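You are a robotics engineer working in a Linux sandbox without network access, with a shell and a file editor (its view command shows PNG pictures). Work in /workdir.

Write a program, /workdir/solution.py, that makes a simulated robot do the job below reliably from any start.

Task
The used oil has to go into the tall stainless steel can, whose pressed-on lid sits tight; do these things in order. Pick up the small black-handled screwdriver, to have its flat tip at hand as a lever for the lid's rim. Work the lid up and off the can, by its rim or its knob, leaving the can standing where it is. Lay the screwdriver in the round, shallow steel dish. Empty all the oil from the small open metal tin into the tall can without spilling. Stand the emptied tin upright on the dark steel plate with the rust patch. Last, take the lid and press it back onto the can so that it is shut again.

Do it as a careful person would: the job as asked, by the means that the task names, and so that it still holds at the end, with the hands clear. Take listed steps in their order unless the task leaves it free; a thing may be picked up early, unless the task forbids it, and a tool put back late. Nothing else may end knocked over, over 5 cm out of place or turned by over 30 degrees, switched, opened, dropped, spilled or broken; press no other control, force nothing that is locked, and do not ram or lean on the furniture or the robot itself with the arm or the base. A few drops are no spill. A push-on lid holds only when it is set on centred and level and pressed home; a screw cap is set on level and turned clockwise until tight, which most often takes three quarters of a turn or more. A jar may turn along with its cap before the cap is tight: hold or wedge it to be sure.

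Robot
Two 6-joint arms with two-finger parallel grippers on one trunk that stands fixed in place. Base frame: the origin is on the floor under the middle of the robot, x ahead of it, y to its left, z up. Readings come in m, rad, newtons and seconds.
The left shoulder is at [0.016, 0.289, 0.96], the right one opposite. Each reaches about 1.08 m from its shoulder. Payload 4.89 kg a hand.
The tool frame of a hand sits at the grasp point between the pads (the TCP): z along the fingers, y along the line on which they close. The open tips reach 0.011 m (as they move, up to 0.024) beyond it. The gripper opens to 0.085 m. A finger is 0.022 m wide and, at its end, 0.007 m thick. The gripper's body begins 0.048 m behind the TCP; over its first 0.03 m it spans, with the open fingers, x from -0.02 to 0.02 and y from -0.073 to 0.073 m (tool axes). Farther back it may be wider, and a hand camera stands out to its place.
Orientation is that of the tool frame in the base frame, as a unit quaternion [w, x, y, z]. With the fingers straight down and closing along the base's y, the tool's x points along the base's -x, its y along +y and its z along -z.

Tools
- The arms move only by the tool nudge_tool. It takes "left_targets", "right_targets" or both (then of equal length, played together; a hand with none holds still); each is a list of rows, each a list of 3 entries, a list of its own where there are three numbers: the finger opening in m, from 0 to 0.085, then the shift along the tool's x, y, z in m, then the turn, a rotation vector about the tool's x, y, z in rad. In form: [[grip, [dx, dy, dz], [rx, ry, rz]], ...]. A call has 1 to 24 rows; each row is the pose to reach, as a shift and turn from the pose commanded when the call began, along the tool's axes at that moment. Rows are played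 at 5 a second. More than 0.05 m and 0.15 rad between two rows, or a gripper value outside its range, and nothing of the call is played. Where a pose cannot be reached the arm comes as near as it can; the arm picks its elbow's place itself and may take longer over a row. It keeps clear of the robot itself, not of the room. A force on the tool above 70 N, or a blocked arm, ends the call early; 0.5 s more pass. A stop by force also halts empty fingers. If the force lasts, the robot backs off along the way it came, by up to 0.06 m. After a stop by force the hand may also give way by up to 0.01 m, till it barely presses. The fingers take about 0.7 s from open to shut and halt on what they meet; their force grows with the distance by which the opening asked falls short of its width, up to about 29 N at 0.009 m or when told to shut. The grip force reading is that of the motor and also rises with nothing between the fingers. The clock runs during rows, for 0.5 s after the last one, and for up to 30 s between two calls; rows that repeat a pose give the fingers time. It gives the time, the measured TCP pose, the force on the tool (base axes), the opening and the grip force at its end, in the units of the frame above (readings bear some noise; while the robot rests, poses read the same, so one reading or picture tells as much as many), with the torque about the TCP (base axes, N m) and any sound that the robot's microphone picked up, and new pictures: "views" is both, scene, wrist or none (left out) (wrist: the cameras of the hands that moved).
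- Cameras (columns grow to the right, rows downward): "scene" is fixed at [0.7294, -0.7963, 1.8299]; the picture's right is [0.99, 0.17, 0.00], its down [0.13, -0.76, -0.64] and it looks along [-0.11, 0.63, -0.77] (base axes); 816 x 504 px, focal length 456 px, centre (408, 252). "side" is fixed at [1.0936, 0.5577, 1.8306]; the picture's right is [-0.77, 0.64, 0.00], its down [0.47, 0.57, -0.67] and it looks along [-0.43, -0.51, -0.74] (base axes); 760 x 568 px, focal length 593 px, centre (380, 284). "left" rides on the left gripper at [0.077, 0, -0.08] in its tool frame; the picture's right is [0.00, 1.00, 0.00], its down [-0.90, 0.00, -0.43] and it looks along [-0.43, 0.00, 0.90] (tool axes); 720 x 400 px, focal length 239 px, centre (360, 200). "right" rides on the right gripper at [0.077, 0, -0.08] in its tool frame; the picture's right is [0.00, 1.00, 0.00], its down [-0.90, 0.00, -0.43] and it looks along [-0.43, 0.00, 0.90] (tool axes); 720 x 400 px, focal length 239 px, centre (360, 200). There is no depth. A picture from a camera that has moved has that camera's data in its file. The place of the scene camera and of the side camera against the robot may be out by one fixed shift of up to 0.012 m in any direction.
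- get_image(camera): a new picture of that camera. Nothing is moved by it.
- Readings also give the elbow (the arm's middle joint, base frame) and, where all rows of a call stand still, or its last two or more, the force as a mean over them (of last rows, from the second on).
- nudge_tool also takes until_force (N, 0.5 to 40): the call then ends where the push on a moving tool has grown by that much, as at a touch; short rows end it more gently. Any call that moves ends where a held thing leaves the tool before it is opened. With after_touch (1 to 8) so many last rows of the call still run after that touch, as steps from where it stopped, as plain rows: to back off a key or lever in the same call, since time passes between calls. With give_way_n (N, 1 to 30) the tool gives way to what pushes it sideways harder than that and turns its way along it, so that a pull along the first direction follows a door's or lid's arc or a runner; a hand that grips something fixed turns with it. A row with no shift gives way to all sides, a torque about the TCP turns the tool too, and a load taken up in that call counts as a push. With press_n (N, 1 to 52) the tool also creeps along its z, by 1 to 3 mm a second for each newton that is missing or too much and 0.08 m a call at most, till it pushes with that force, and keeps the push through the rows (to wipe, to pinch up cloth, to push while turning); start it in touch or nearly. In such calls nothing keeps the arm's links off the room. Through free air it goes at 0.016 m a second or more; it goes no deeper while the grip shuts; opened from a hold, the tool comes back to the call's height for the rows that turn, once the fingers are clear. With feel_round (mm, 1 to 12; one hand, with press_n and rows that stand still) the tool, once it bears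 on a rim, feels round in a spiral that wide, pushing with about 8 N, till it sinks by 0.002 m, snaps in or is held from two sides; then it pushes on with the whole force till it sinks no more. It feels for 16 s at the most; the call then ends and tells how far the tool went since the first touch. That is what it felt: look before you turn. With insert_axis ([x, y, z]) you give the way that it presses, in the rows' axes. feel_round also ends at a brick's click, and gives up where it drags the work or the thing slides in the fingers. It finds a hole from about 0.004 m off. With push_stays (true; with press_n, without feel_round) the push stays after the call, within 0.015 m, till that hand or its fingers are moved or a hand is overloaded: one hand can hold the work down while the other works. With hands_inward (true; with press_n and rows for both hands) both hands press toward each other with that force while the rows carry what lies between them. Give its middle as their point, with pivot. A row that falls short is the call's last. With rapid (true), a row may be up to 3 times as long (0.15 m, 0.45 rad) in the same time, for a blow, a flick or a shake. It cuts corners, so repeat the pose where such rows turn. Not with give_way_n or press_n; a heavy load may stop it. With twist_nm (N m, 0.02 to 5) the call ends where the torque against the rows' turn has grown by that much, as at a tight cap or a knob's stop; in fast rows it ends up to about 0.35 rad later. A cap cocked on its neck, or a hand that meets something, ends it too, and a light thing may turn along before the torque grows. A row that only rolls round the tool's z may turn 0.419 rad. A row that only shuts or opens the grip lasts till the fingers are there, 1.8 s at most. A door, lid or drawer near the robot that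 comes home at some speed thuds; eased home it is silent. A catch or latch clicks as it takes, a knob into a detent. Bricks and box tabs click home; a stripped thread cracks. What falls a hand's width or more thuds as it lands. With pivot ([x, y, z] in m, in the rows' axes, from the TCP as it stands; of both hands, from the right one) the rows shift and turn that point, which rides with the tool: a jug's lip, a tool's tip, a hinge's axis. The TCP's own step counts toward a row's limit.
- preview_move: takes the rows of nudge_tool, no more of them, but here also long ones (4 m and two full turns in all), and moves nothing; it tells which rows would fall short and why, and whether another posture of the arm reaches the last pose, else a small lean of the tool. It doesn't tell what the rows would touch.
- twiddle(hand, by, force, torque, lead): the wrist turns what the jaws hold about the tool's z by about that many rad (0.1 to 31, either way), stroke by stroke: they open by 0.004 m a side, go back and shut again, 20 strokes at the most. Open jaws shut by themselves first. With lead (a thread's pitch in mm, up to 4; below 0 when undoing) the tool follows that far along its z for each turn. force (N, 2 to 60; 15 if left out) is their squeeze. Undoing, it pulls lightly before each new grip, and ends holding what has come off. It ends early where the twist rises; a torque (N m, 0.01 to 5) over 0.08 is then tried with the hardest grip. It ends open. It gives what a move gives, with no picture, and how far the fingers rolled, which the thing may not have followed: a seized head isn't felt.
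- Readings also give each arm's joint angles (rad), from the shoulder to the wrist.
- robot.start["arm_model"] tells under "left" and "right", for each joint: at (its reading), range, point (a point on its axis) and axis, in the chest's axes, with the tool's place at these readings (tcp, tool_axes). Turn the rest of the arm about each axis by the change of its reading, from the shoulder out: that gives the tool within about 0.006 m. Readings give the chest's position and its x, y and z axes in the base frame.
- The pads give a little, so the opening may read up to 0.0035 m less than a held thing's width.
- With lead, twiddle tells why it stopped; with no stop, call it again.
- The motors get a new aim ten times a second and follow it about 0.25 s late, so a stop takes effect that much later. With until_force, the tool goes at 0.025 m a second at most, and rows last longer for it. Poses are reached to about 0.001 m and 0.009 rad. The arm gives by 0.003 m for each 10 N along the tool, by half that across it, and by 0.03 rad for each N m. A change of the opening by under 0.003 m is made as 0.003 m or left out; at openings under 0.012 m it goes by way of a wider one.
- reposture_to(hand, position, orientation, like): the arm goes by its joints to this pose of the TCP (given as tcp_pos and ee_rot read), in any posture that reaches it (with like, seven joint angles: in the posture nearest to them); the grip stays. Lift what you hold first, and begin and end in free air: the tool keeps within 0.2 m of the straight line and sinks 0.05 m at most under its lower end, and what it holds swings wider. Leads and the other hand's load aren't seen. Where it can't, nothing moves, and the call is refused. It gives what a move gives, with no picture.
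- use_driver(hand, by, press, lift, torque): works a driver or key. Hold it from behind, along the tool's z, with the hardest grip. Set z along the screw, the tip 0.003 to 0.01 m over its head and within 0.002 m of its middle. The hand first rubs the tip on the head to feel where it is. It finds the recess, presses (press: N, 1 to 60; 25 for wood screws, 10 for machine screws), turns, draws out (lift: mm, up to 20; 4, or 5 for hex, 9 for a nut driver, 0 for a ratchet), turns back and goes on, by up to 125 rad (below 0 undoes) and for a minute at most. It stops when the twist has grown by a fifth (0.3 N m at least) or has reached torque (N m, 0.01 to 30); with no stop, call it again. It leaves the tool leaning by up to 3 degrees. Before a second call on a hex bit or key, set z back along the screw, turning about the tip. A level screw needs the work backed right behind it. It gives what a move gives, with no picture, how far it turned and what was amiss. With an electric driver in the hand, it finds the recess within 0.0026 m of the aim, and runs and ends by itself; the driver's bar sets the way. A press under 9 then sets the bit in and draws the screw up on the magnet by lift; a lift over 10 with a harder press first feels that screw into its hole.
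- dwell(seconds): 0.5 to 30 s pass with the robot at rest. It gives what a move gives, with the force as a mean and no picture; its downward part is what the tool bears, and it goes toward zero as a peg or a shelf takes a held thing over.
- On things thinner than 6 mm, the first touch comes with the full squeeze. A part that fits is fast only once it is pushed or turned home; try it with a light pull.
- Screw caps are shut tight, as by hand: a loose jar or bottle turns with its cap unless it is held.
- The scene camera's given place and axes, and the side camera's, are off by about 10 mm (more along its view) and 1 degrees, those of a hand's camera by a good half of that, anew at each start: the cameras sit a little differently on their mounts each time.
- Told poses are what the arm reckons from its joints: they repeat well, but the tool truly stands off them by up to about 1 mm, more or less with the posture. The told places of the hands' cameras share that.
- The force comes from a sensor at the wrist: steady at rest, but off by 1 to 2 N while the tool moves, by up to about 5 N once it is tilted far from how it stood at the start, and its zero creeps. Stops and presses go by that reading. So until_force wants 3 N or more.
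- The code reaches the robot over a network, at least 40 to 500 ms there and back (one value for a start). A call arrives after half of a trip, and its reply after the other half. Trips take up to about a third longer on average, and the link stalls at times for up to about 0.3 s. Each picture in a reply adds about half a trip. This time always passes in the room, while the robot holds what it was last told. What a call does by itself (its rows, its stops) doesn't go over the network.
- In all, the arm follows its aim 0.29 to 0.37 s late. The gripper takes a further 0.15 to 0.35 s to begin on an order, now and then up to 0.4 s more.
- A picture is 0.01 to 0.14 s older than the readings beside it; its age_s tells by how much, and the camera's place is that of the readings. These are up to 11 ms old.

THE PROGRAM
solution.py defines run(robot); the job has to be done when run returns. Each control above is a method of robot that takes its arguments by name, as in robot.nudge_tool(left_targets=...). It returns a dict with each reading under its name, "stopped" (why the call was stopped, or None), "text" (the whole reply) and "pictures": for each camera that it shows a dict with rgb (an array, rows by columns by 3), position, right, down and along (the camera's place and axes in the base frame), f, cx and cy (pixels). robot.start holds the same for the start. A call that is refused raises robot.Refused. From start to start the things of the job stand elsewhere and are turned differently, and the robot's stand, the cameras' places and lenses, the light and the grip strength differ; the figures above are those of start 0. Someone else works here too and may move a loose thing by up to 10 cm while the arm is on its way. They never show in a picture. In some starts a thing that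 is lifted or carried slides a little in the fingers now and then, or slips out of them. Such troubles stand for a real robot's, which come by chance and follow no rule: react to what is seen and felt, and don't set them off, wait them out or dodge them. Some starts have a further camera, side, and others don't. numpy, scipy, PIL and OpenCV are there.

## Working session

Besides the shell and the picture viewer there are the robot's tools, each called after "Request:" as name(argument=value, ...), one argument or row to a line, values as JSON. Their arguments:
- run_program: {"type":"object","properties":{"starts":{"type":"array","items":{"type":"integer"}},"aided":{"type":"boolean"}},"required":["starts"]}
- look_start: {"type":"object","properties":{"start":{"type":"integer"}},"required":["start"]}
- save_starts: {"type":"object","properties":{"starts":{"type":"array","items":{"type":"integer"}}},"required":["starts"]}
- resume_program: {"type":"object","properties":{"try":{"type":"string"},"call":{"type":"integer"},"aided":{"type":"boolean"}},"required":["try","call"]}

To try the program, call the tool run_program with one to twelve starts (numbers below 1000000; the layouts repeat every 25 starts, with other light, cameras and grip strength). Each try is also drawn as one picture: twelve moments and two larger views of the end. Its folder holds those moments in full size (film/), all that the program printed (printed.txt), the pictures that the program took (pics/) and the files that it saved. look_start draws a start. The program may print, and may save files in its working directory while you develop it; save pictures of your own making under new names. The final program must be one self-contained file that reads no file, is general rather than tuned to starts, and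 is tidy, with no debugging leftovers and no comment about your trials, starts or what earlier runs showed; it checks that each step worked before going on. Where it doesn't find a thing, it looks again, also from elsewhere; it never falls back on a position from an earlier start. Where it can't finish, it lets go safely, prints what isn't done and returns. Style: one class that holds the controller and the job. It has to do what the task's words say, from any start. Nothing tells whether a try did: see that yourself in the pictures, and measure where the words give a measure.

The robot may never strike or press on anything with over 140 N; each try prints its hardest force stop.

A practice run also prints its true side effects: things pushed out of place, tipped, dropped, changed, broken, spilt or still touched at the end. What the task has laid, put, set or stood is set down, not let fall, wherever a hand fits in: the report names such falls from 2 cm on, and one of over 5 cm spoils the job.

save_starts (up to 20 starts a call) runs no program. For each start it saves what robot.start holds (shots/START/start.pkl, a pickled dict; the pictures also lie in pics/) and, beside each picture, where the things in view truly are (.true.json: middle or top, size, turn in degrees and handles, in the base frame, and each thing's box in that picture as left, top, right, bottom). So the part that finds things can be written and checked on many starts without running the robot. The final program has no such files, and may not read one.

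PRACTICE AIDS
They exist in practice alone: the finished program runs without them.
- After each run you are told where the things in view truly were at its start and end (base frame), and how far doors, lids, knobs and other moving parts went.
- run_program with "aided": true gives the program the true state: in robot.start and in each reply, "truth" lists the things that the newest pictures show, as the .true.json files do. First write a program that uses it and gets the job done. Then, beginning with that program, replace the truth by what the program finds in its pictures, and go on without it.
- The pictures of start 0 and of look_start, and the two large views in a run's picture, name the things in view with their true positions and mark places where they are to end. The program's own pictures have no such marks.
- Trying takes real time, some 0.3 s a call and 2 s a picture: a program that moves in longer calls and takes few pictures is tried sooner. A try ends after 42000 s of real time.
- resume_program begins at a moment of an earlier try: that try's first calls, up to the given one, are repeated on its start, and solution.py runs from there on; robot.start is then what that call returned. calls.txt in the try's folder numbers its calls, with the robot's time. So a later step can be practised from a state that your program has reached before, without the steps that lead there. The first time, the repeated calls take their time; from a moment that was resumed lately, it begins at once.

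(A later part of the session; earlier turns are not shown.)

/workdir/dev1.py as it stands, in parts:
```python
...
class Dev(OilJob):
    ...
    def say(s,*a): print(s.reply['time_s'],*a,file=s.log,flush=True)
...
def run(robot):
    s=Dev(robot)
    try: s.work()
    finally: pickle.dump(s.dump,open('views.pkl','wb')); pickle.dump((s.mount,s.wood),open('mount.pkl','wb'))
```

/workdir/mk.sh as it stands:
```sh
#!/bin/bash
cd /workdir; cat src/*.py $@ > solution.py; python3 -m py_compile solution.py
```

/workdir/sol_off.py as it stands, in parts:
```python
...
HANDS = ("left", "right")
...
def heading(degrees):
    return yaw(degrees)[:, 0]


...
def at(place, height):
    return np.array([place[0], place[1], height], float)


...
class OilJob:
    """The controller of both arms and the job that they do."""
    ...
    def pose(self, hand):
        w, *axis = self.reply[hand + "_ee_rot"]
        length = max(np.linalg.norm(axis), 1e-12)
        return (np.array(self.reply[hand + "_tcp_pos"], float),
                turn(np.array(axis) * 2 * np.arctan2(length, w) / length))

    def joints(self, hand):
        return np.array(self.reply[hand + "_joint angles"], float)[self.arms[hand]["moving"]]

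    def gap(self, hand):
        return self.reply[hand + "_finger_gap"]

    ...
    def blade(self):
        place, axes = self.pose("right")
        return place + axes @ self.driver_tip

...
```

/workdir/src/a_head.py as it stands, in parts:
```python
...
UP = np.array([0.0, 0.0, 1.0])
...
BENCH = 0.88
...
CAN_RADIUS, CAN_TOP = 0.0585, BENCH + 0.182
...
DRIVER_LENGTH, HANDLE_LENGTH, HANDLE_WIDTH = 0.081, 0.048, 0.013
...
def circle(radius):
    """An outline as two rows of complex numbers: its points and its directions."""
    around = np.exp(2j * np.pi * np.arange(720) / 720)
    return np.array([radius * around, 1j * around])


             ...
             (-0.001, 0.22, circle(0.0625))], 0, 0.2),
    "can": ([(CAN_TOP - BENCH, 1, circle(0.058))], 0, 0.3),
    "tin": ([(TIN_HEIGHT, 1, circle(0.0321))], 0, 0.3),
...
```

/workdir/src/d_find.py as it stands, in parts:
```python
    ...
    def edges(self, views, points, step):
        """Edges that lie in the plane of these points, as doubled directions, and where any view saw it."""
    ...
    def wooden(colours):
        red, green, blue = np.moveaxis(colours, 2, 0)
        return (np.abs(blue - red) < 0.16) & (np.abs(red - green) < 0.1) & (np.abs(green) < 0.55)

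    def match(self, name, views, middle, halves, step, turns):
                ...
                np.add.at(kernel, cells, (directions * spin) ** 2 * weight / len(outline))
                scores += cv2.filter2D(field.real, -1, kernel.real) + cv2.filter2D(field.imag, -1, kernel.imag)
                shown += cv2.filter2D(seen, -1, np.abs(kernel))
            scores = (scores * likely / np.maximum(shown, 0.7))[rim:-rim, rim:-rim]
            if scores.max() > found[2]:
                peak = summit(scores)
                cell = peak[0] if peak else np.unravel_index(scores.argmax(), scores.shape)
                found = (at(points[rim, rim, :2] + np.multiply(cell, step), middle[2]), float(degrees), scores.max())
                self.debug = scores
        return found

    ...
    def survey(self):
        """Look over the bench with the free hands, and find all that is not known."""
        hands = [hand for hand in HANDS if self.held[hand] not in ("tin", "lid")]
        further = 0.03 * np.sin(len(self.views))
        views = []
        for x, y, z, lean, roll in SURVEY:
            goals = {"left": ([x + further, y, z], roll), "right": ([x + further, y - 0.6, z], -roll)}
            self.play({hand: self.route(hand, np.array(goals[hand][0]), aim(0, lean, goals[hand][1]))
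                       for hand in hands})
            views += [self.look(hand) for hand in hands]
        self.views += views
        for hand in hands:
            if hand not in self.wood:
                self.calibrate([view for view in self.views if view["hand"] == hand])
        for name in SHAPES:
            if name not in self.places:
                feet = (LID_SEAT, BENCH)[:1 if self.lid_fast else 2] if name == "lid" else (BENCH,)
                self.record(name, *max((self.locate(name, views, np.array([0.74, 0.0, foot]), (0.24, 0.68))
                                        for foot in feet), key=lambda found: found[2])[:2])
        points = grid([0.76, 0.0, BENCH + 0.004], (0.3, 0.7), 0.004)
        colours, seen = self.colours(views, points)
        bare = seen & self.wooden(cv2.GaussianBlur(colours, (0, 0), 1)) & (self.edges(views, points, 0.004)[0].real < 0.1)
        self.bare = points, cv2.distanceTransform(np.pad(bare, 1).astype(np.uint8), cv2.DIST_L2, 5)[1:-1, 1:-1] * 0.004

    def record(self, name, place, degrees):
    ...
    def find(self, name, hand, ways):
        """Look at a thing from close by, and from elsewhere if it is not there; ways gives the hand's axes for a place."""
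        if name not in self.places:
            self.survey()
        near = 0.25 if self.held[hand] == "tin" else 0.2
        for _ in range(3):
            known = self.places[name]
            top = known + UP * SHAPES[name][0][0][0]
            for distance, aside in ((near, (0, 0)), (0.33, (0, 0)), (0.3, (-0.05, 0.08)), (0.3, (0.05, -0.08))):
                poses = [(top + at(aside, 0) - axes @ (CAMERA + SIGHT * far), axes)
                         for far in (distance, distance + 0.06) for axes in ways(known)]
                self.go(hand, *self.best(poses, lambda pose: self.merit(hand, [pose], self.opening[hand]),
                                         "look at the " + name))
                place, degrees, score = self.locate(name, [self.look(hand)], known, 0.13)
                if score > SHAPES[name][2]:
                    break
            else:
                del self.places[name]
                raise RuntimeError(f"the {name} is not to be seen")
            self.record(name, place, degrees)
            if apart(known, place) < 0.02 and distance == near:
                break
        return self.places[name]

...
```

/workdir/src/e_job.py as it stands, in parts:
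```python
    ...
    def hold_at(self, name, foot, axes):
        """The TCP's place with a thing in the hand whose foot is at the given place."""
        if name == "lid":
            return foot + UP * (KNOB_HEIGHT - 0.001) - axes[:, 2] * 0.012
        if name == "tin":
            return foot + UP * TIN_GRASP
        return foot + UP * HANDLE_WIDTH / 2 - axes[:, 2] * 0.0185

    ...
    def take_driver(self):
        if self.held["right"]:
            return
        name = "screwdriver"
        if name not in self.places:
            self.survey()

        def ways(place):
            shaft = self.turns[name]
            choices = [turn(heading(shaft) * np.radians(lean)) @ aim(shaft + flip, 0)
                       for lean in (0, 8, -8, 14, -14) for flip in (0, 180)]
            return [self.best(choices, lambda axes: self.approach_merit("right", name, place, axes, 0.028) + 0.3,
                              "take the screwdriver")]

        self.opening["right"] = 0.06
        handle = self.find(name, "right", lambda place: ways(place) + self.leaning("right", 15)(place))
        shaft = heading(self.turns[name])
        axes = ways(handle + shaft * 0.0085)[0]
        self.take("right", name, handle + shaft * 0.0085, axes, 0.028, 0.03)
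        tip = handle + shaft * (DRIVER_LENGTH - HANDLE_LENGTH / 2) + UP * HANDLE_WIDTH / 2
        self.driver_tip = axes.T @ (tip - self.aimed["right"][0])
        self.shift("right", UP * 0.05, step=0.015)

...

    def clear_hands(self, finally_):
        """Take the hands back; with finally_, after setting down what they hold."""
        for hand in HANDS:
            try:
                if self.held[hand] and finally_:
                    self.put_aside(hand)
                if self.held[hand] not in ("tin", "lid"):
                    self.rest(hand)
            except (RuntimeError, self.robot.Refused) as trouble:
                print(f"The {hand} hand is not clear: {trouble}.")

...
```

```bash
cd /workdir && cat dev1.py e15.py e16.py last.sh; ls runs | tail -12; cat runs/028*11/printed.txt; cat runs/028*11/log.txt | head -80
```

```text
import pickle
np.set_printoptions(precision=4,suppress=True,linewidth=200)
class Dev(OilJob):
    dump=[]; tr={}; log=open('log.txt','w')
    def say(s,*a): print(s.reply['time_s'],*a,file=s.log,flush=True)
    def note(s,r):
        t=r.get('truth')
        if isinstance(t,dict): t=t.get('things',t)
        for x in t or []:
            n=x['name']
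            k='lid' if 'can lid' in n else 'can' if 'rag can' in n else 'screwdriver' if 'screwdriver' in n else 'dish' if 'dish' in n else 'tin' if 'oil tin' in n else 'plate' if 'rusty' in n else None
            if k: s.tr[k]=x
        h=[l for l in r['text'].split('\n') if l.startswith('heard')]
        if h: s.say('   ',h)
        if r['stopped'] and 'changed by as much' not in r['stopped']: s.say('    STOP',r['stopped'][:150])
        OilJob.note(s,r)
    def look(s,h):
        v=OilJob.look(s,h); pic=dict(s.reply['pictures'][h]); pic['rgb']=cv2.imencode('.png',pic['rgb'])[1]
        s.dump.append(dict(hand=h,pic=pic,pose=s.pose(h),gap=s.gap(h),truth=dict(s.tr),tag=None)); return v
    def locate(s,name,views,middle,halves):
        p,a,sc=OilJob.locate(s,name,views,middle,halves); e=''
        if len(views)==1: s.dump[-1]['tag']=(name,middle,dict(s.places),dict(s.held))
        if name in s.tr:
            c=np.array(s.tr[name]['centre']); y=s.tr[name]['yaw']
            if name=='screwdriver': c=c-heading(y)*0.0165
            e='err %s %s'%(((p-c)[:2]*1000).round(1),round((a-y+180)%360-180) if name=='screwdriver' else '')
        s.say('see',len(s.dump)-1,name,p.round(4),a,'score %.2f'%sc,e); return p,a,sc
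    def oil_left(s):
        o=OilJob.oil_left(s); s.say('oil',round(o,3)); return o
    def take(s,hand,name,*a):
        f=OilJob.take(s,hand,name,*a); s.say('took',name,s.pose(hand)[0],s.gap(hand),'F0',f); return f
    def lift_force(s,h):
        f=OilJob.lift_force(s,h); s.say('    Fz',h,f); return f
    def let_go(s,hand,foot):
        s.say('let go',s.held[hand],foot,'dz',round(1000*(s.pose(hand)[0]-s.hold_at(s.held[hand],foot,s.pose(hand)[1]))[2],1),np.round(s.reply[hand+'_ft_force'],1)); OilJob.let_go(s,hand,foot)
    def lever_once(s,az,rim,sq):
        s.say('lever',az,round(rim,4),sq); OilJob.lever_once(s,az,rim,sq)
def run(robot):
    s=Dev(robot)
    try: s.work()
    finally: pickle.dump(s.dump,open('views.pkl','wb')); pickle.dump((s.mount,s.wood),open('mount.pkl','wb'))
class Lev(Dev):
    def play(s,paths,**k):
        st=OilJob.play(s,paths,**k); u=heading(120); v=heading(210); o=[]
        for h in ('right','left'):
            f=np.array(s.reply[h+'_ft_force'])-s.f0[h]; p=s.blade() if h=='right' else s.pose(h)[0]; e=s.pose(h)[0]-s.aimed[h][0]
            o+=['%s u%6.1f v%5.1f z%7.1f e%5.1f %4.1f F %5.1f %5.1f %5.1f |'%(h[0],(p-s.c)@u*1e3,(p-s.c)@v*1e3,p[2]*1e3,e@u*1e3,e[2]*1e3,f@u,f@v,f[2])]
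        if s.see:
            s.note(s.robot.get_image(camera='scene')); c=np.array(s.tr['can']['centre'])-s.c; l=np.array(s.tr['lid']['centre'])-s.c
            o+=['can %.0f %.0f z%.0f t%d lid z%.0f t%d'%(c@u*1e3,c@v*1e3,c[2]*1e3,s.tr['can']['tilt'],l[2]*1e3,s.tr['lid']['tilt'])]
            d=s.tr['screwdriver']; o+=['drv z%.0f t%d'%((d['centre'][2]-s.pose('right')[0][2])*1e3,d['tilt'])]
        s.say(*o); return st
def begin(robot,see=True):
    s=Lev(robot); s.see=see; s.opening['right']=0.0; s.held['right']='screwdriver'
    s.note(robot.get_image(camera='scene')); s.c=np.array(s.tr['can']['centre']); s.places['can']=at(s.c,BENCH)
    R=s.pose('right')[1]; s.driver_tip=np.array([0.0485*np.sign(R[:,0]@heading(120)),0,0.0185]); s.note(robot.dwell(seconds=0.5)); s.f0={h:np.array(s.reply[h+'_ft_force']) for h in HANDS}
    return s
def run(robot):
    s=begin(robot)
    for sq in (0.008,0.009): s.lever_once(120,1.0416,sq)
#!/bin/bash
date; for D in $(ls -d runs/* | tail -${1:-1}); do echo "== $D"; cat $D/log.txt 2>/dev/null| cut -c1-170; done
024_start19
024_start22
024_start3
024_start4
024_start5
024_start8
025_start11
026_start11
027_start11
028_start11
028_start5
029_start11
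Trouble with taking the lid off: the lid is still fast.
The job is done.
30.3 see 9 lid [ 0.7358 -0.0175  1.042 ] 0.0 score 0.35 err [-0.2 -0.5] 
30.3 see 9 tin [0.6972 0.153  0.88  ] 0.0 score 0.55 err [ 1.2 -1. ] 
30.3 see 9 dish [ 0.745  -0.3476  0.88  ] 0.0 score 0.53 err [ 1.  -2.6] 
30.3 see 9 plate [0.7486 0.5048 0.88  ] 85.0 score 0.52 err [-0.4 -2.2] 
30.3 see 9 screwdriver [ 0.694 -0.174  0.88 ] 299.0 score 0.61 err [ 1.3 -1.3] -1
54.7 see 10 screwdriver [ 0.6936 -0.1741  0.88  ] 299.0 score 0.56 err [ 0.9 -1.4] -1
60.8     Fz right 0.7
62.7 took screwdriver [ 0.6979 -0.1809  0.9054] 0.0128 F0 0.7
79.5 see 11 lid [ 0.7357 -0.0179  1.042 ] 0.0 score 0.40 err [-0.3 -0.9] 
88.9 lever 120 1.0416 0.007
95.4     ['heard: pop']
96.7     ['heard: snap']
101.0 lever 120 1.0416 0.008
118.0 lever 120 1.0416 0.009
135.2 lever 120 1.0416 0.011
141.6     ['heard: pop']
142.8     ['heard: snap']
169.5 see 12 lid [ 0.7416 -0.021   1.042 ] 0.0 score 0.38 err [-0.4 -1. ] 
179.0 lever 120 1.0426 0.007
196.5 lever 120 1.0426 0.008
202.8     ['heard: pop']
221.7 see 13 lid [ 0.7459 -0.0249  1.042 ] 0.0 score 0.47 err [-0.1 -0.9] 
227.4     Fz left 0.0
229.4 took lid [ 0.7392 -0.0206  1.094 ] 0.0225 F0 0.0
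232.2     Fz left -1.1
247.4 let go lid [0.72 0.32 0.88] dz -1.0 [-0.1 -0.8  0.7]
259.2 see 14 dish [ 0.7453 -0.3456  0.88  ] 0.0 score 0.53 err [ 1.3 -0.6] 
267.9 let go screwdriver [ 0.7373 -0.3465  0.8935] dz 0.9 [-0.4 -0.1  2.7]
277.6 see 15 screwdriver [ 0.73   -0.3478  0.8935] 6.0 score 0.58 err [ 1.4 -1.1] 0
288.9 see 16 tin [0.6978 0.1518 0.88  ] 0.0 score 0.45 err [ 1.8 -2.2] 
295.6     Fz left -0.9
298.2 took tin [0.6978 0.1527 0.9045] 0.0655 F0 -0.9
305.2 see 17 can [ 0.7438 -0.0239  0.88  ] 0.0 score 0.79 err [-1.2 -0.9] 
342.0 oil 0.0
358.2 see 19 plate [0.749  0.5066 0.88  ] 85.0 score 0.60 err [-0.  -0.4] 
372.1 let go tin [0.749  0.5066 0.89  ] dz 0.6 [-0.9 -1.1  0.7]
380.9 see 20 tin [0.748  0.5078 0.89  ] 0.0 score 0.73 err [ 1.  -0.2] 
391.4 see 21 can [ 0.7418 -0.0235  0.88  ] 0.0 score 0.77 err [-3.2 -0.5] 
396.6 see 22 lid [0.7196 0.3201 0.88  ] 0.0 score 0.38 err [-0.4 -0.9] 
402.4     Fz left 0.0
404.3 took lid [0.7114 0.3215 0.9316] 0.0225 F0 0.0
418.0     Fz left -1.4
440.3     ['heard: snap']
443.2 let go lid [ 0.7418 -0.0235  1.042 ] dz 0.7 [ 1.4 -4.5  5.3]
```

```bash
cd /workdir && ls runs/028*11 runs/028*5; cat runs/028*11/calls.txt | cut -c1-220 | sed -n 35,110p; cat start0/pics/000_scene.true.json 2>/dev/null | head -60
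```

```text
runs/028_start11:
calls.txt
film
film.png
log.txt
mount.pkl
pics
printed.txt
solution.py
views.pkl

runs/028_start5:
calls.txt
film
film.png
log.txt
mount.pkl
pics
printed.txt
solution.py
views.pkl
35 70.2 s nudge_tool
36 73.8 s nudge_tool
37 78.3 s nudge_tool
38 79.5 s dwell
39 79.8 s get_image
40 83.1 s nudge_tool
41 84.6 s nudge_tool
42 87.2 s nudge_tool
43 88.9 s nudge_tool
44 90.8 s nudge_tool
45 92.3 s nudge_tool
46 94.0 s nudge_tool
47 95.4 s nudge_tool
48 96.7 s nudge_tool
49 98.8 s nudge_tool
50 101.0 s nudge_tool
51 102.7 s nudge_tool
52 104.2 s nudge_tool
53 106.0 s nudge_tool
54 107.3 s nudge_tool
55 108.6 s nudge_tool
56 109.9 s nudge_tool
57 111.2 s nudge_tool
58 112.5 s nudge_tool
59 113.8 s nudge_tool
60 115.9 s nudge_tool
61 118.0 s nudge_tool
62 119.7 s nudge_tool
63 121.2 s nudge_tool
64 122.9 s nudge_tool
65 124.3 s nudge_tool
66 125.6 s nudge_tool
67 126.9 s nudge_tool
68 128.3 s nudge_tool
69 129.6 s nudge_tool
70 131.1 s nudge_tool
71 133.1 s nudge_tool
72 135.2 s nudge_tool
73 137.1 s nudge_tool
74 138.6 s nudge_tool
75 140.2 s nudge_tool
76 141.6 s nudge_tool
77 142.8 s nudge_tool
78 145.0 s nudge_tool
79 147.1 s nudge_tool
80 148.4 s nudge_tool
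81 149.9 s nudge_tool
82 154.1 s nudge_tool
83 159.8 s nudge_tool
84 165.0 s nudge_tool
85 168.3 s nudge_tool
86 169.5 s dwell
87 169.9 s get_image
88 173.3 s nudge_tool
89 174.8 s nudge_tool
90 177.3 s nudge_tool
91 179.0 s nudge_tool
92 180.9 s nudge_tool
93 182.4 s nudge_tool
94 184.1 s nudge_tool
95 185.4 s nudge_tool
96 186.8 s nudge_tool
97 188.1 s nudge_tool
98 189.4 s nudge_tool
99 190.8 s nudge_tool
100 192.2 s nudge_tool
101 194.3 s nudge_tool
102 196.5 s nudge_tool
103 198.2 s nudge_tool
104 199.7 s nudge_tool
105 201.4 s nudge_tool
106 202.8 s nudge_tool
107 204.1 s nudge_tool
108 206.2 s nudge_tool
109 207.7 s nudge_tool
110 209.8 s nudge_tool
```

```bash
cd /workdir && python3 - <<'E'
import re
def sub(f,a,b,n=1):
    s=open(f).read(); assert s.count(a)>=1,(f,a); open(f,'w').write(s.replace(a,b))
sub('src/a_head.py','"can": ([(CAN_TOP - BENCH, 1, circle(0.058))], 0, 0.3),','"can": ([(0.1805, 1, circle(0.0573))], 0, 0.3),')
sub('src/d_find.py','                self.debug = scores\n','')
sub('src/d_find.py','''        bare = seen & self.wooden(cv2.GaussianBlur(colours, (0, 0), 1)) & (self.edges(views, points, 0.004)[0].real < 0.1)
''','''        bare = seen & self.wooden(cv2.GaussianBlur(colours, (0, 0), 1))
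        bare &= self.edges(views, points, 0.004)[0].real < 0.1
''')
sub('src/d_find.py','"""Look at a thing from close by, and from elsewhere if it is not there; ways gives the hand\'s axes for a place."""','"""Look at a thing from close by, and from elsewhere if need be; ways gives the hand\'s axes for a place."""')
sub('src/e_job.py','finally_','for_good')
sub('src/e_job.py','for lean in (0, 8, -8, 14, -14)','for lean in (0, 5, -5, 10, -10)')
sub('src/e_job.py','return foot + UP * HANDLE_WIDTH / 2 - axes[:, 2] * 0.0185','return foot + UP * (HANDLE_WIDTH / 2 + 0.012 * abs(axes[2, 1])) - axes[:, 2] * 0.0185')
sub('src/e_job.py','axes, 0.028) + 0.3','axes, 0.024) + 0.3')
sub('src/e_job.py','axes, 0.028, 0.03)','axes, 0.024, 0.03)')
E
./mk.sh; awk 'length>120' solution.py; cat runs/029*/log.txt | cut -c1-200; cat runs/028*5/log.txt | head -40; cat runs/028*5/printed.txt
```

```text
102.6 lever 120 1.0416 0.008
104.3 r u -58.3 v  2.4 z 1036.3 e  0.0  0.0 F  -0.1  -1.1   0.5 | l u  51.7 v  1.0 z 1032.5 e  0.0  0.0 F   2.5  -0.5   0.4 | can 0 0 z0 t0 lid z94 t0 drv z-8 t66
106.2 r u -58.6 v  2.4 z 1040.5 e -0.3 -0.9 F   0.3   0.2  -2.9 | l u  51.5 v  0.8 z 1032.4 e -0.2 -0.1 F   1.5  -0.5   0.5 | can 0 0 z0 t0 lid z94 t0 drv z-7 t66
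108.2 r u -59.5 v  1.8 z 1040.8 e -8.7 -0.3 F -22.1  -1.0  -1.9 | l u  49.9 v  0.5 z 1032.0 e  6.2  1.5 F  22.7   0.7   3.0 | can -1 -0 z0 t0 lid z94 t0 drv z-7 t66
109.9 r u -59.2 v  1.7 z 1040.8 e -8.4 -0.2 F -22.0  -0.6  -1.8 | l u  50.0 v  0.4 z 1032.0 e  6.3  1.5 F  22.9   0.1   3.0 | can -1 -1 z0 t0 lid z94 t0 drv z-8 t66
109.9     ['heard: pop']
111.7 r u -59.2 v  1.7 z 1040.8 e -8.4 -0.2 F -23.0  -0.6  -0.9 | l u  50.1 v  0.4 z 1032.0 e  6.4  1.5 F  22.9   0.4   2.5 | can -1 -1 z0 t0 lid z93 t1 drv z-9 t66
114.2 r u -59.3 v  2.7 z 1041.3 e -0.5 -0.1 F  -2.8  -0.2  -0.8 | l u  50.6 v  0.8 z 1035.0 e  0.5 -1.0 F   3.9   1.4  -1.5 | can 0 0 z0 t0 lid z95 t0 drv z-8 t66
116.1 r u -59.6 v  2.2 z 1045.7 e -0.9 -0.7 F  -2.6  -0.6  -0.2 | l u  50.4 v  0.5 z 1039.6 e  0.3 -1.4 F   4.4   1.6  -1.8 | can -1 1 z0 t0 lid z99 t0 drv z-8 t66
118.5 r u -65.1 v  2.9 z 1036.0 e  0.6  0.2 F   0.3  -0.5  -0.2 | l u  56.6 v  0.6 z 1032.2 e -0.5 -0.3 F   0.1   0.3   1.1 | can -1 -1 z0 t0 lid z94 t0 drv z-8 t66
118.5 lever 120 1.0416 0.009
120.6 r u -59.1 v  2.9 z 1035.1 e  0.0  0.0 F  -1.0  -0.7   1.4 | l u  50.8 v  0.6 z 1032.5 e  0.0  0.0 F   1.9   0.3   0.3 | can -1 -1 z0 t0 lid z94 t0 drv z-7 t66
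122.4 r u -59.4 v  2.7 z 1042.0 e -0.3  0.2 F   0.2  -0.1  -0.7 | l u  50.8 v  0.7 z 1032.4 e  0.0 -0.1 F   1.3   0.7   0.2 | can -1 -1 z0 t0 lid z95 t0 drv z-7 t66
124.5 r u -60.2 v  2.7 z 1041.9 e -9.7  0.4 F -24.3   0.7  -0.2 | l u  48.9 v -0.1 z 1031.9 e  7.1  1.4 F  24.5   1.7   2.3 | can -2 -1 z0 t0 lid z95 t0 drv z-8 t66
126.2 r u -60.1 v  2.6 z 1041.9 e -9.5  0.6 F -22.4  -0.6  -0.5 | l u  48.8 v -0.0 z 1031.9 e  7.0  1.4 F  24.8   2.4   2.6 | can -2 -1 z0 t0 lid z95 t0 drv z-8 t66
128.7 r u -59.9 v  4.3 z 1041.8 e -0.3  0.1 F  -2.0  -0.2  -0.7 | l u  49.5 v  0.3 z 1035.1 e  0.6 -0.9 F   3.6   0.5  -1.0 | can -1 -0 z0 t0 lid z95 t0 drv z-8 t66
130.5 r u -60.3 v  4.0 z 1046.2 e -0.7 -0.4 F  -3.7  -0.5  -1.1 | l u  49.4 v  0.4 z 1039.9 e  0.6 -1.1 F   4.7   0.4  -1.0 | can -1 -0 z0 t0 lid z99 t0 drv z-7 t66
133.0 r u -66.2 v  3.9 z 1036.9 e  0.4  0.6 F  -0.3   0.2   1.1 | l u  55.4 v  0.4 z 1032.0 e -0.4 -0.5 F   1.2  -0.2   0.8 | can -2 -1 z0 t0 lid z94 t0 drv z-7 t66
31.7 see 9 lid [ 0.6497 -0.0927  1.042 ] 0.0 score 0.41 err [ 0.7 -0.7] 
31.7 see 9 tin [0.6727 0.133  0.88  ] 0.0 score 0.65 err [-1.3  0. ] 
31.7 see 9 dish [ 0.6862 -0.2807  0.88  ] 0.0 score 0.59 err [ 0.2 -0.7] 
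31.7 see 9 plate [0.6226 0.4117 0.88  ] 42.0 score 0.42 err [-1.4 -1.3] 
31.7 see 9 screwdriver [ 0.5764 -0.273   0.88  ] 275.0 score 0.64 err [-0.1 -0.4] 0
50.2 see 10 screwdriver [ 0.5763 -0.2721  0.88  ] 276.0 score 0.54 err [-0.3  0.4] 1
72.9 see 11 screwdriver [ 0.576  -0.2722  0.88  ] 275.0 score 0.61 err [-0.6  0.4] 0
92.5 see 12 screwdriver [ 0.5763 -0.273   0.88  ] 276.0 score 0.55 err [-0.2 -0.4] 1
111.4 see 13 screwdriver [ 0.5766 -0.2734  0.88  ] 276.0 score 0.49 err [ 0.  -0.9] 1
117.3     Fz right 0.5
119.0 took screwdriver [ 0.5729 -0.2822  0.9075] 0.0127 F0 0.5
135.4 see 14 lid [ 0.6472 -0.0917  1.042 ] 0.0 score 0.41 err [-1.8  0.3] 
145.1 lever 120 1.0421 0.007
150.4     ['heard: pop']
151.7     ['heard: snap']
156.0 lever 120 1.0421 0.008
162.4     ['heard: pop']
180.6 see 15 lid [ 0.6494 -0.0951  1.042 ] 0.0 score 0.42 err [-1.6 -0.1] 
186.4     Fz left -1.5
188.4 took lid [ 0.6435 -0.0892  1.0936] 0.0228 F0 -1.5
191.2     Fz left -3.4
215.7 let go lid [0.82 0.04 0.88] dz -1.4 [-0.3 -0.4  0.8]
228.4 see 16 dish [ 0.6874 -0.2803  0.88  ] 0.0 score 0.50 err [ 1.4 -0.3] 
243.4 let go screwdriver [ 0.6952 -0.2785  0.8935] dz 5.9 [ 0.2  0.2 -0.8]
253.5 see 17 screwdriver [ 0.7078 -0.2796  0.8935] 193.0 score 0.48 err [ 1.7 -0.3] 0
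264.9 see 18 tin [0.6733 0.1335 0.88  ] 0.0 score 0.40 err [-0.7  0.5] 
271.7     Fz left -1.6
274.4 took tin [0.6739 0.1341 0.9044] 0.0657 F0 -1.6
283.2 see 19 can [ 0.6496 -0.095   0.88  ] 0.0 score 0.80 err [-0.4  0. ] 
320.4 oil 0.0
336.8 see 21 plate [0.6221 0.4128 0.88  ] 42.0 score 0.56 err [-1.9 -0.2] 
350.8 let go tin [0.6221 0.4128 0.89  ] dz 0.6 [ 0.   0.8 -0.3]
359.9 see 22 tin [0.6225 0.4134 0.89  ] 0.0 score 0.72 err [-0.5  0.4] 
370.5 see 23 can [ 0.6454 -0.0918  0.88  ] 0.0 score 0.67 err [-4.6  3.2] 
375.2 see 24 lid [0.8188 0.0407 0.88  ] 0.0 score 0.37 err [-2.2 -0.3] 
381.1     Fz left -1.4
383.0 took lid [0.8107 0.0446 0.9316] 0.0224 F0 -1.4
395.5     Fz left -2.1
397.9     STOP stopped in row 2 (left hand): it sank and bears again, or is held from two sides; the commanded pose is now the measured one
405.3     ['heard: snap']
Trouble with picking up the screwdriver: the fingers met something on the way to the screwdriver.
Trouble with picking up the screwdriver: the fingers met something on the way to the screwdriver.
Trouble with picking up the screwdriver: the fingers met something on the way to the screwdriver.
Trouble with taking the lid off: the left hand did not get where it was sent.
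The job is done.
```

Request:
run_program(
  starts=[100],
)

```text
start 100: the program ran to its end; ended at 317 s after 155 calls; force stops 0; side effects: none; picture: runs/030_start100/film.png
truly, at the start (base frame, m): small screwdriver middle [0.696, -0.101, 0.886], turned 99.0 degrees; stainless rag can middle [0.851, 0.011, 0.971], turned 83.0 degrees; steel parts dish middle [0.757, -0.436, 0.901], turned -166.0 degrees; open oil tin middle [0.725, 0.203, 0.901], turned -106.0 degrees; rusty steel plate middle [0.752, 0.38, 0.885], turned 12.0 degrees; rag can lid middle [0.851, 0.011, 1.064], turned 83.0 degrees
truly, at the end (base frame, m): small screwdriver middle [0.758, -0.436, 0.9], turned -2.0 degrees; stainless rag can middle [0.854, 0.009, 0.971], turned 85.0 degrees; steel parts dish middle [0.757, -0.436, 0.901], turned -166.0 degrees; open oil tin middle [0.743, 0.384, 0.911], turned -101.0 degrees; rusty steel plate middle [0.752, 0.38, 0.885], turned 12.0 degrees; rag can lid middle [0.854, 0.009, 1.064], turned 78.0 degrees; aluminium workpiece middle [0.63, -0.715, 1.023], turned -90.0 degrees; vice handle middle [0.524, -0.713, 0.933], turned to -39.4 degrees (shut 0.0, open 360.0); vice jaw middle [0.618, -0.713, 0.955], slid to -0.0004 (shut -0.036, open 0.07); vice tommy bar middle [0.521, -0.67, 0.882], slid to -0.0 (shut 0.0, open 0.132)
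truly, parts that move: vice jaw slides from -36 (shut) to 70 (open) mm: -0.4 at the start, -0.4 to -0.4 on the way, -0.4 at the end; vice handle turns from 0 (shut) to 360 (open) degrees: -39.4 at the start, -39.4 to -39.4 on the way, -39.4 at the end; vice tommy bar slides from 0 (shut) to 132 (open) mm: -0 at the start, -0 to -0 on the way, -0 at the end
Trouble with pouring the oil: the tin slipped out of the left hand.
The job is done.
```

View /workdir/runs/030_start100/film.png

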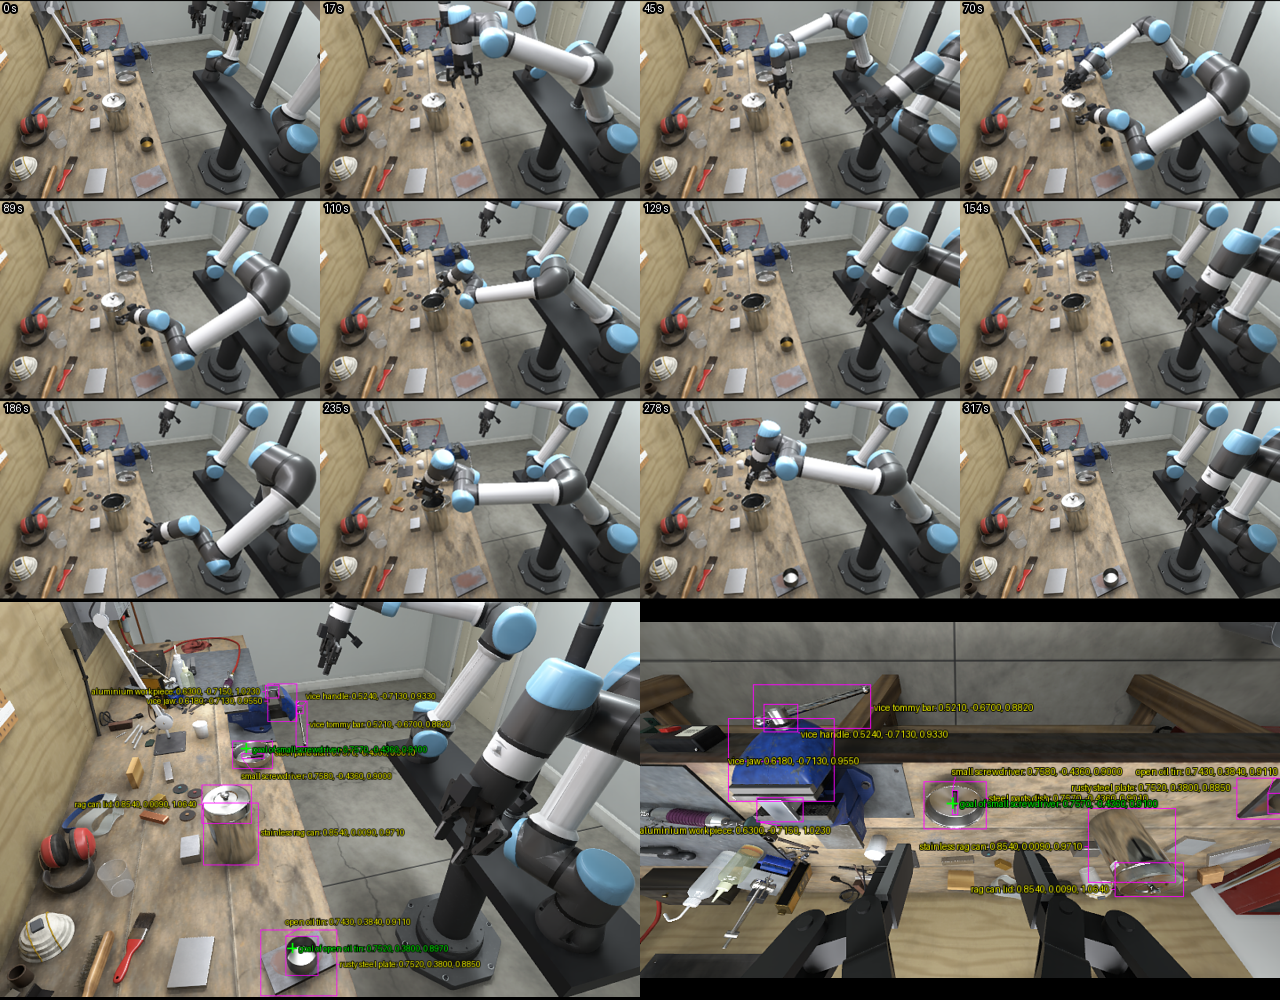

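```bash
cd /workdir && ls runs/030*/pics runs/030*/film; cat runs/030*/calls.txt | sed -n 75,130p | tr '\n' ';'
```

```text
runs/030_start100/film:
00_0s.png
01_17s.png
02_45s.png
03_70s.png
04_89s.png
05_110s.png
06_129s.png
07_154s.png
08_186s.png
09_235s.png
10_278s.png
11_317s.png

runs/030_start100/pics:
000_left.json
000_left.png
000_right.json
000_right.png
000_scene.json
000_scene.png
000_side.json
000_side.png
003_left.json
003_left.png
006_right.json
006_right.png
009_left.json
009_left.png
012_right.json
012_right.png
015_left.json
015_left.png
018_right.json
018_right.png
021_left.json
021_left.png
024_right.json
024_right.png
027_left.json
027_left.png
030_right.json
030_right.png
034_right.json
034_right.png
046_left.json
046_left.png
066_left.json
066_left.png
095_right.json
095_right.png
106_right.json
106_right.png
111_left.json
111_left.png
123_left.json
123_left.png
133_left.json
133_left.png
146_left.json
146_left.png
152_left.json
152_left.png
162_left.json
162_left.png
167_left.json
167_left.png
170_left.json
170_left.png
75 134.2 s dwell;76 134.2 s get_image;77 137.7 s nudge_tool;78 139.8 s nudge_tool;79 142.1 s nudge_tool;80 143.6 s nudge_tool;81 145.1 s nudge_tool;82 146.6 s nudge_tool;83 149.7 s nudge_tool;84 150.8 s dwell;85 150.8 s get_image;86 154.4 s nudge_tool;87 160.1 s nudge_tool;88 161.1 s dwell;89 161.2 s get_image;90 162.9 s nudge_tool;91 165.9 s nudge_tool;92 166.9 s dwell;93 169.1 s nudge_tool;94 171.4 s nudge_tool;95 176.9 s nudge_tool;96 177.8 s nudge_tool;97 183.4 s nudge_tool;98 184.5 s dwell;99 184.6 s get_image;100 186.3 s nudge_tool;101 189.3 s nudge_tool;102 190.3 s dwell;103 192.5 s nudge_tool;104 198.0 s nudge_tool;105 198.9 s nudge_tool;106 200.0 s dwell;107 200.0 s get_image;108 204.1 s nudge_tool;109 209.6 s nudge_tool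;110 215.1 s nudge_tool;111 220.6 s nudge_tool;112 222.1 s nudge_tool;113 226.7 s dwell;114 232.2 s nudge_tool;115 233.5 s nudge_tool;116 234.6 s dwell;117 234.6 s get_image;118 237.8 s nudge_tool;119 243.3 s nudge_tool;120 247.4 s nudge_tool;121 248.5 s dwell;122 248.5 s get_image;123 254.7 s nudge_tool;124 257.1 s nudge_tool;125 259.1 s nudge_tool;126 261.5 s nudge_tool;127 263.0 s nudge_tool;128 264.5 s nudge_tool;129 268.4 s nudge_tool;130 269.5 s dwell;
```

```bash
cd /workdir && python3 - <<'E'
s=open('dev1.py').read()
s=s.replace('''    def lever_once(s,az,rim,sq):
        s.say('lever',az,round(rim,4),sq); OilJob.lever_once(s,az,rim,sq)
''','''    lev=None
    def lever_once(s,az,rim,*a):
        s.say('lever',az,round(rim,4),*a)
        if s.lev is None or s.lev[2]!=rim: s.f0={h:np.array(s.reply[h+'_ft_force']) for h in HANDS}
        s.lev=(az,True,rim)
        try: return OilJob.lever_once(s,az,rim,*a)
        finally: s.lev=(az,False,rim)
    def play(s,paths,**k):
        try: st=OilJob.play(s,paths,**k)
        except RuntimeError as e:
            s.say('  ERR',e,{h:(p[-1][0].round(3),s.pose(h)[0].round(3),s.joints(h).round(2)) for h,p in paths.items()}); s.say(s.reply['text'][:600]); raise
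        if s.lev and s.lev[1]:
            u=heading(s.lev[0]); v=heading(s.lev[0]+90); o=[]; c=at(s.places['can'],0)
            for h in ('right','left'):
                f=np.array(s.reply[h+'_ft_force'])-s.f0[h]; p=s.blade() if h=='right' else s.pose(h)[0]; e=s.pose(h)[0]-s.aimed[h][0]
                o+=['%s u%6.1f v%5.1f z%7.1f e%5.1f %4.1f F %5.1f %5.1f %5.1f |'%(h[0],(p-c)@u*1e3,(p-c)@v*1e3,p[2]*1e3,e@u*1e3,e[2]*1e3,f@u,f@v,f[2])]
            s.say(*o,'gap %.1f'%(s.gap('right')*1e3))
        return st
''')
s=s.replace("def run(robot):\n    s=Dev(robot)","_print=print\ndef print(*a,**k):\n    if 'file' not in k: _print('>>>',*a,file=Dev.log,flush=True)\n    _print(*a,**k)\ndef run(robot):\n    s=Dev(robot)")
open('dev1.py','w').write(s)
E
./mk.sh dev1.py
```

```text
(no output)
```

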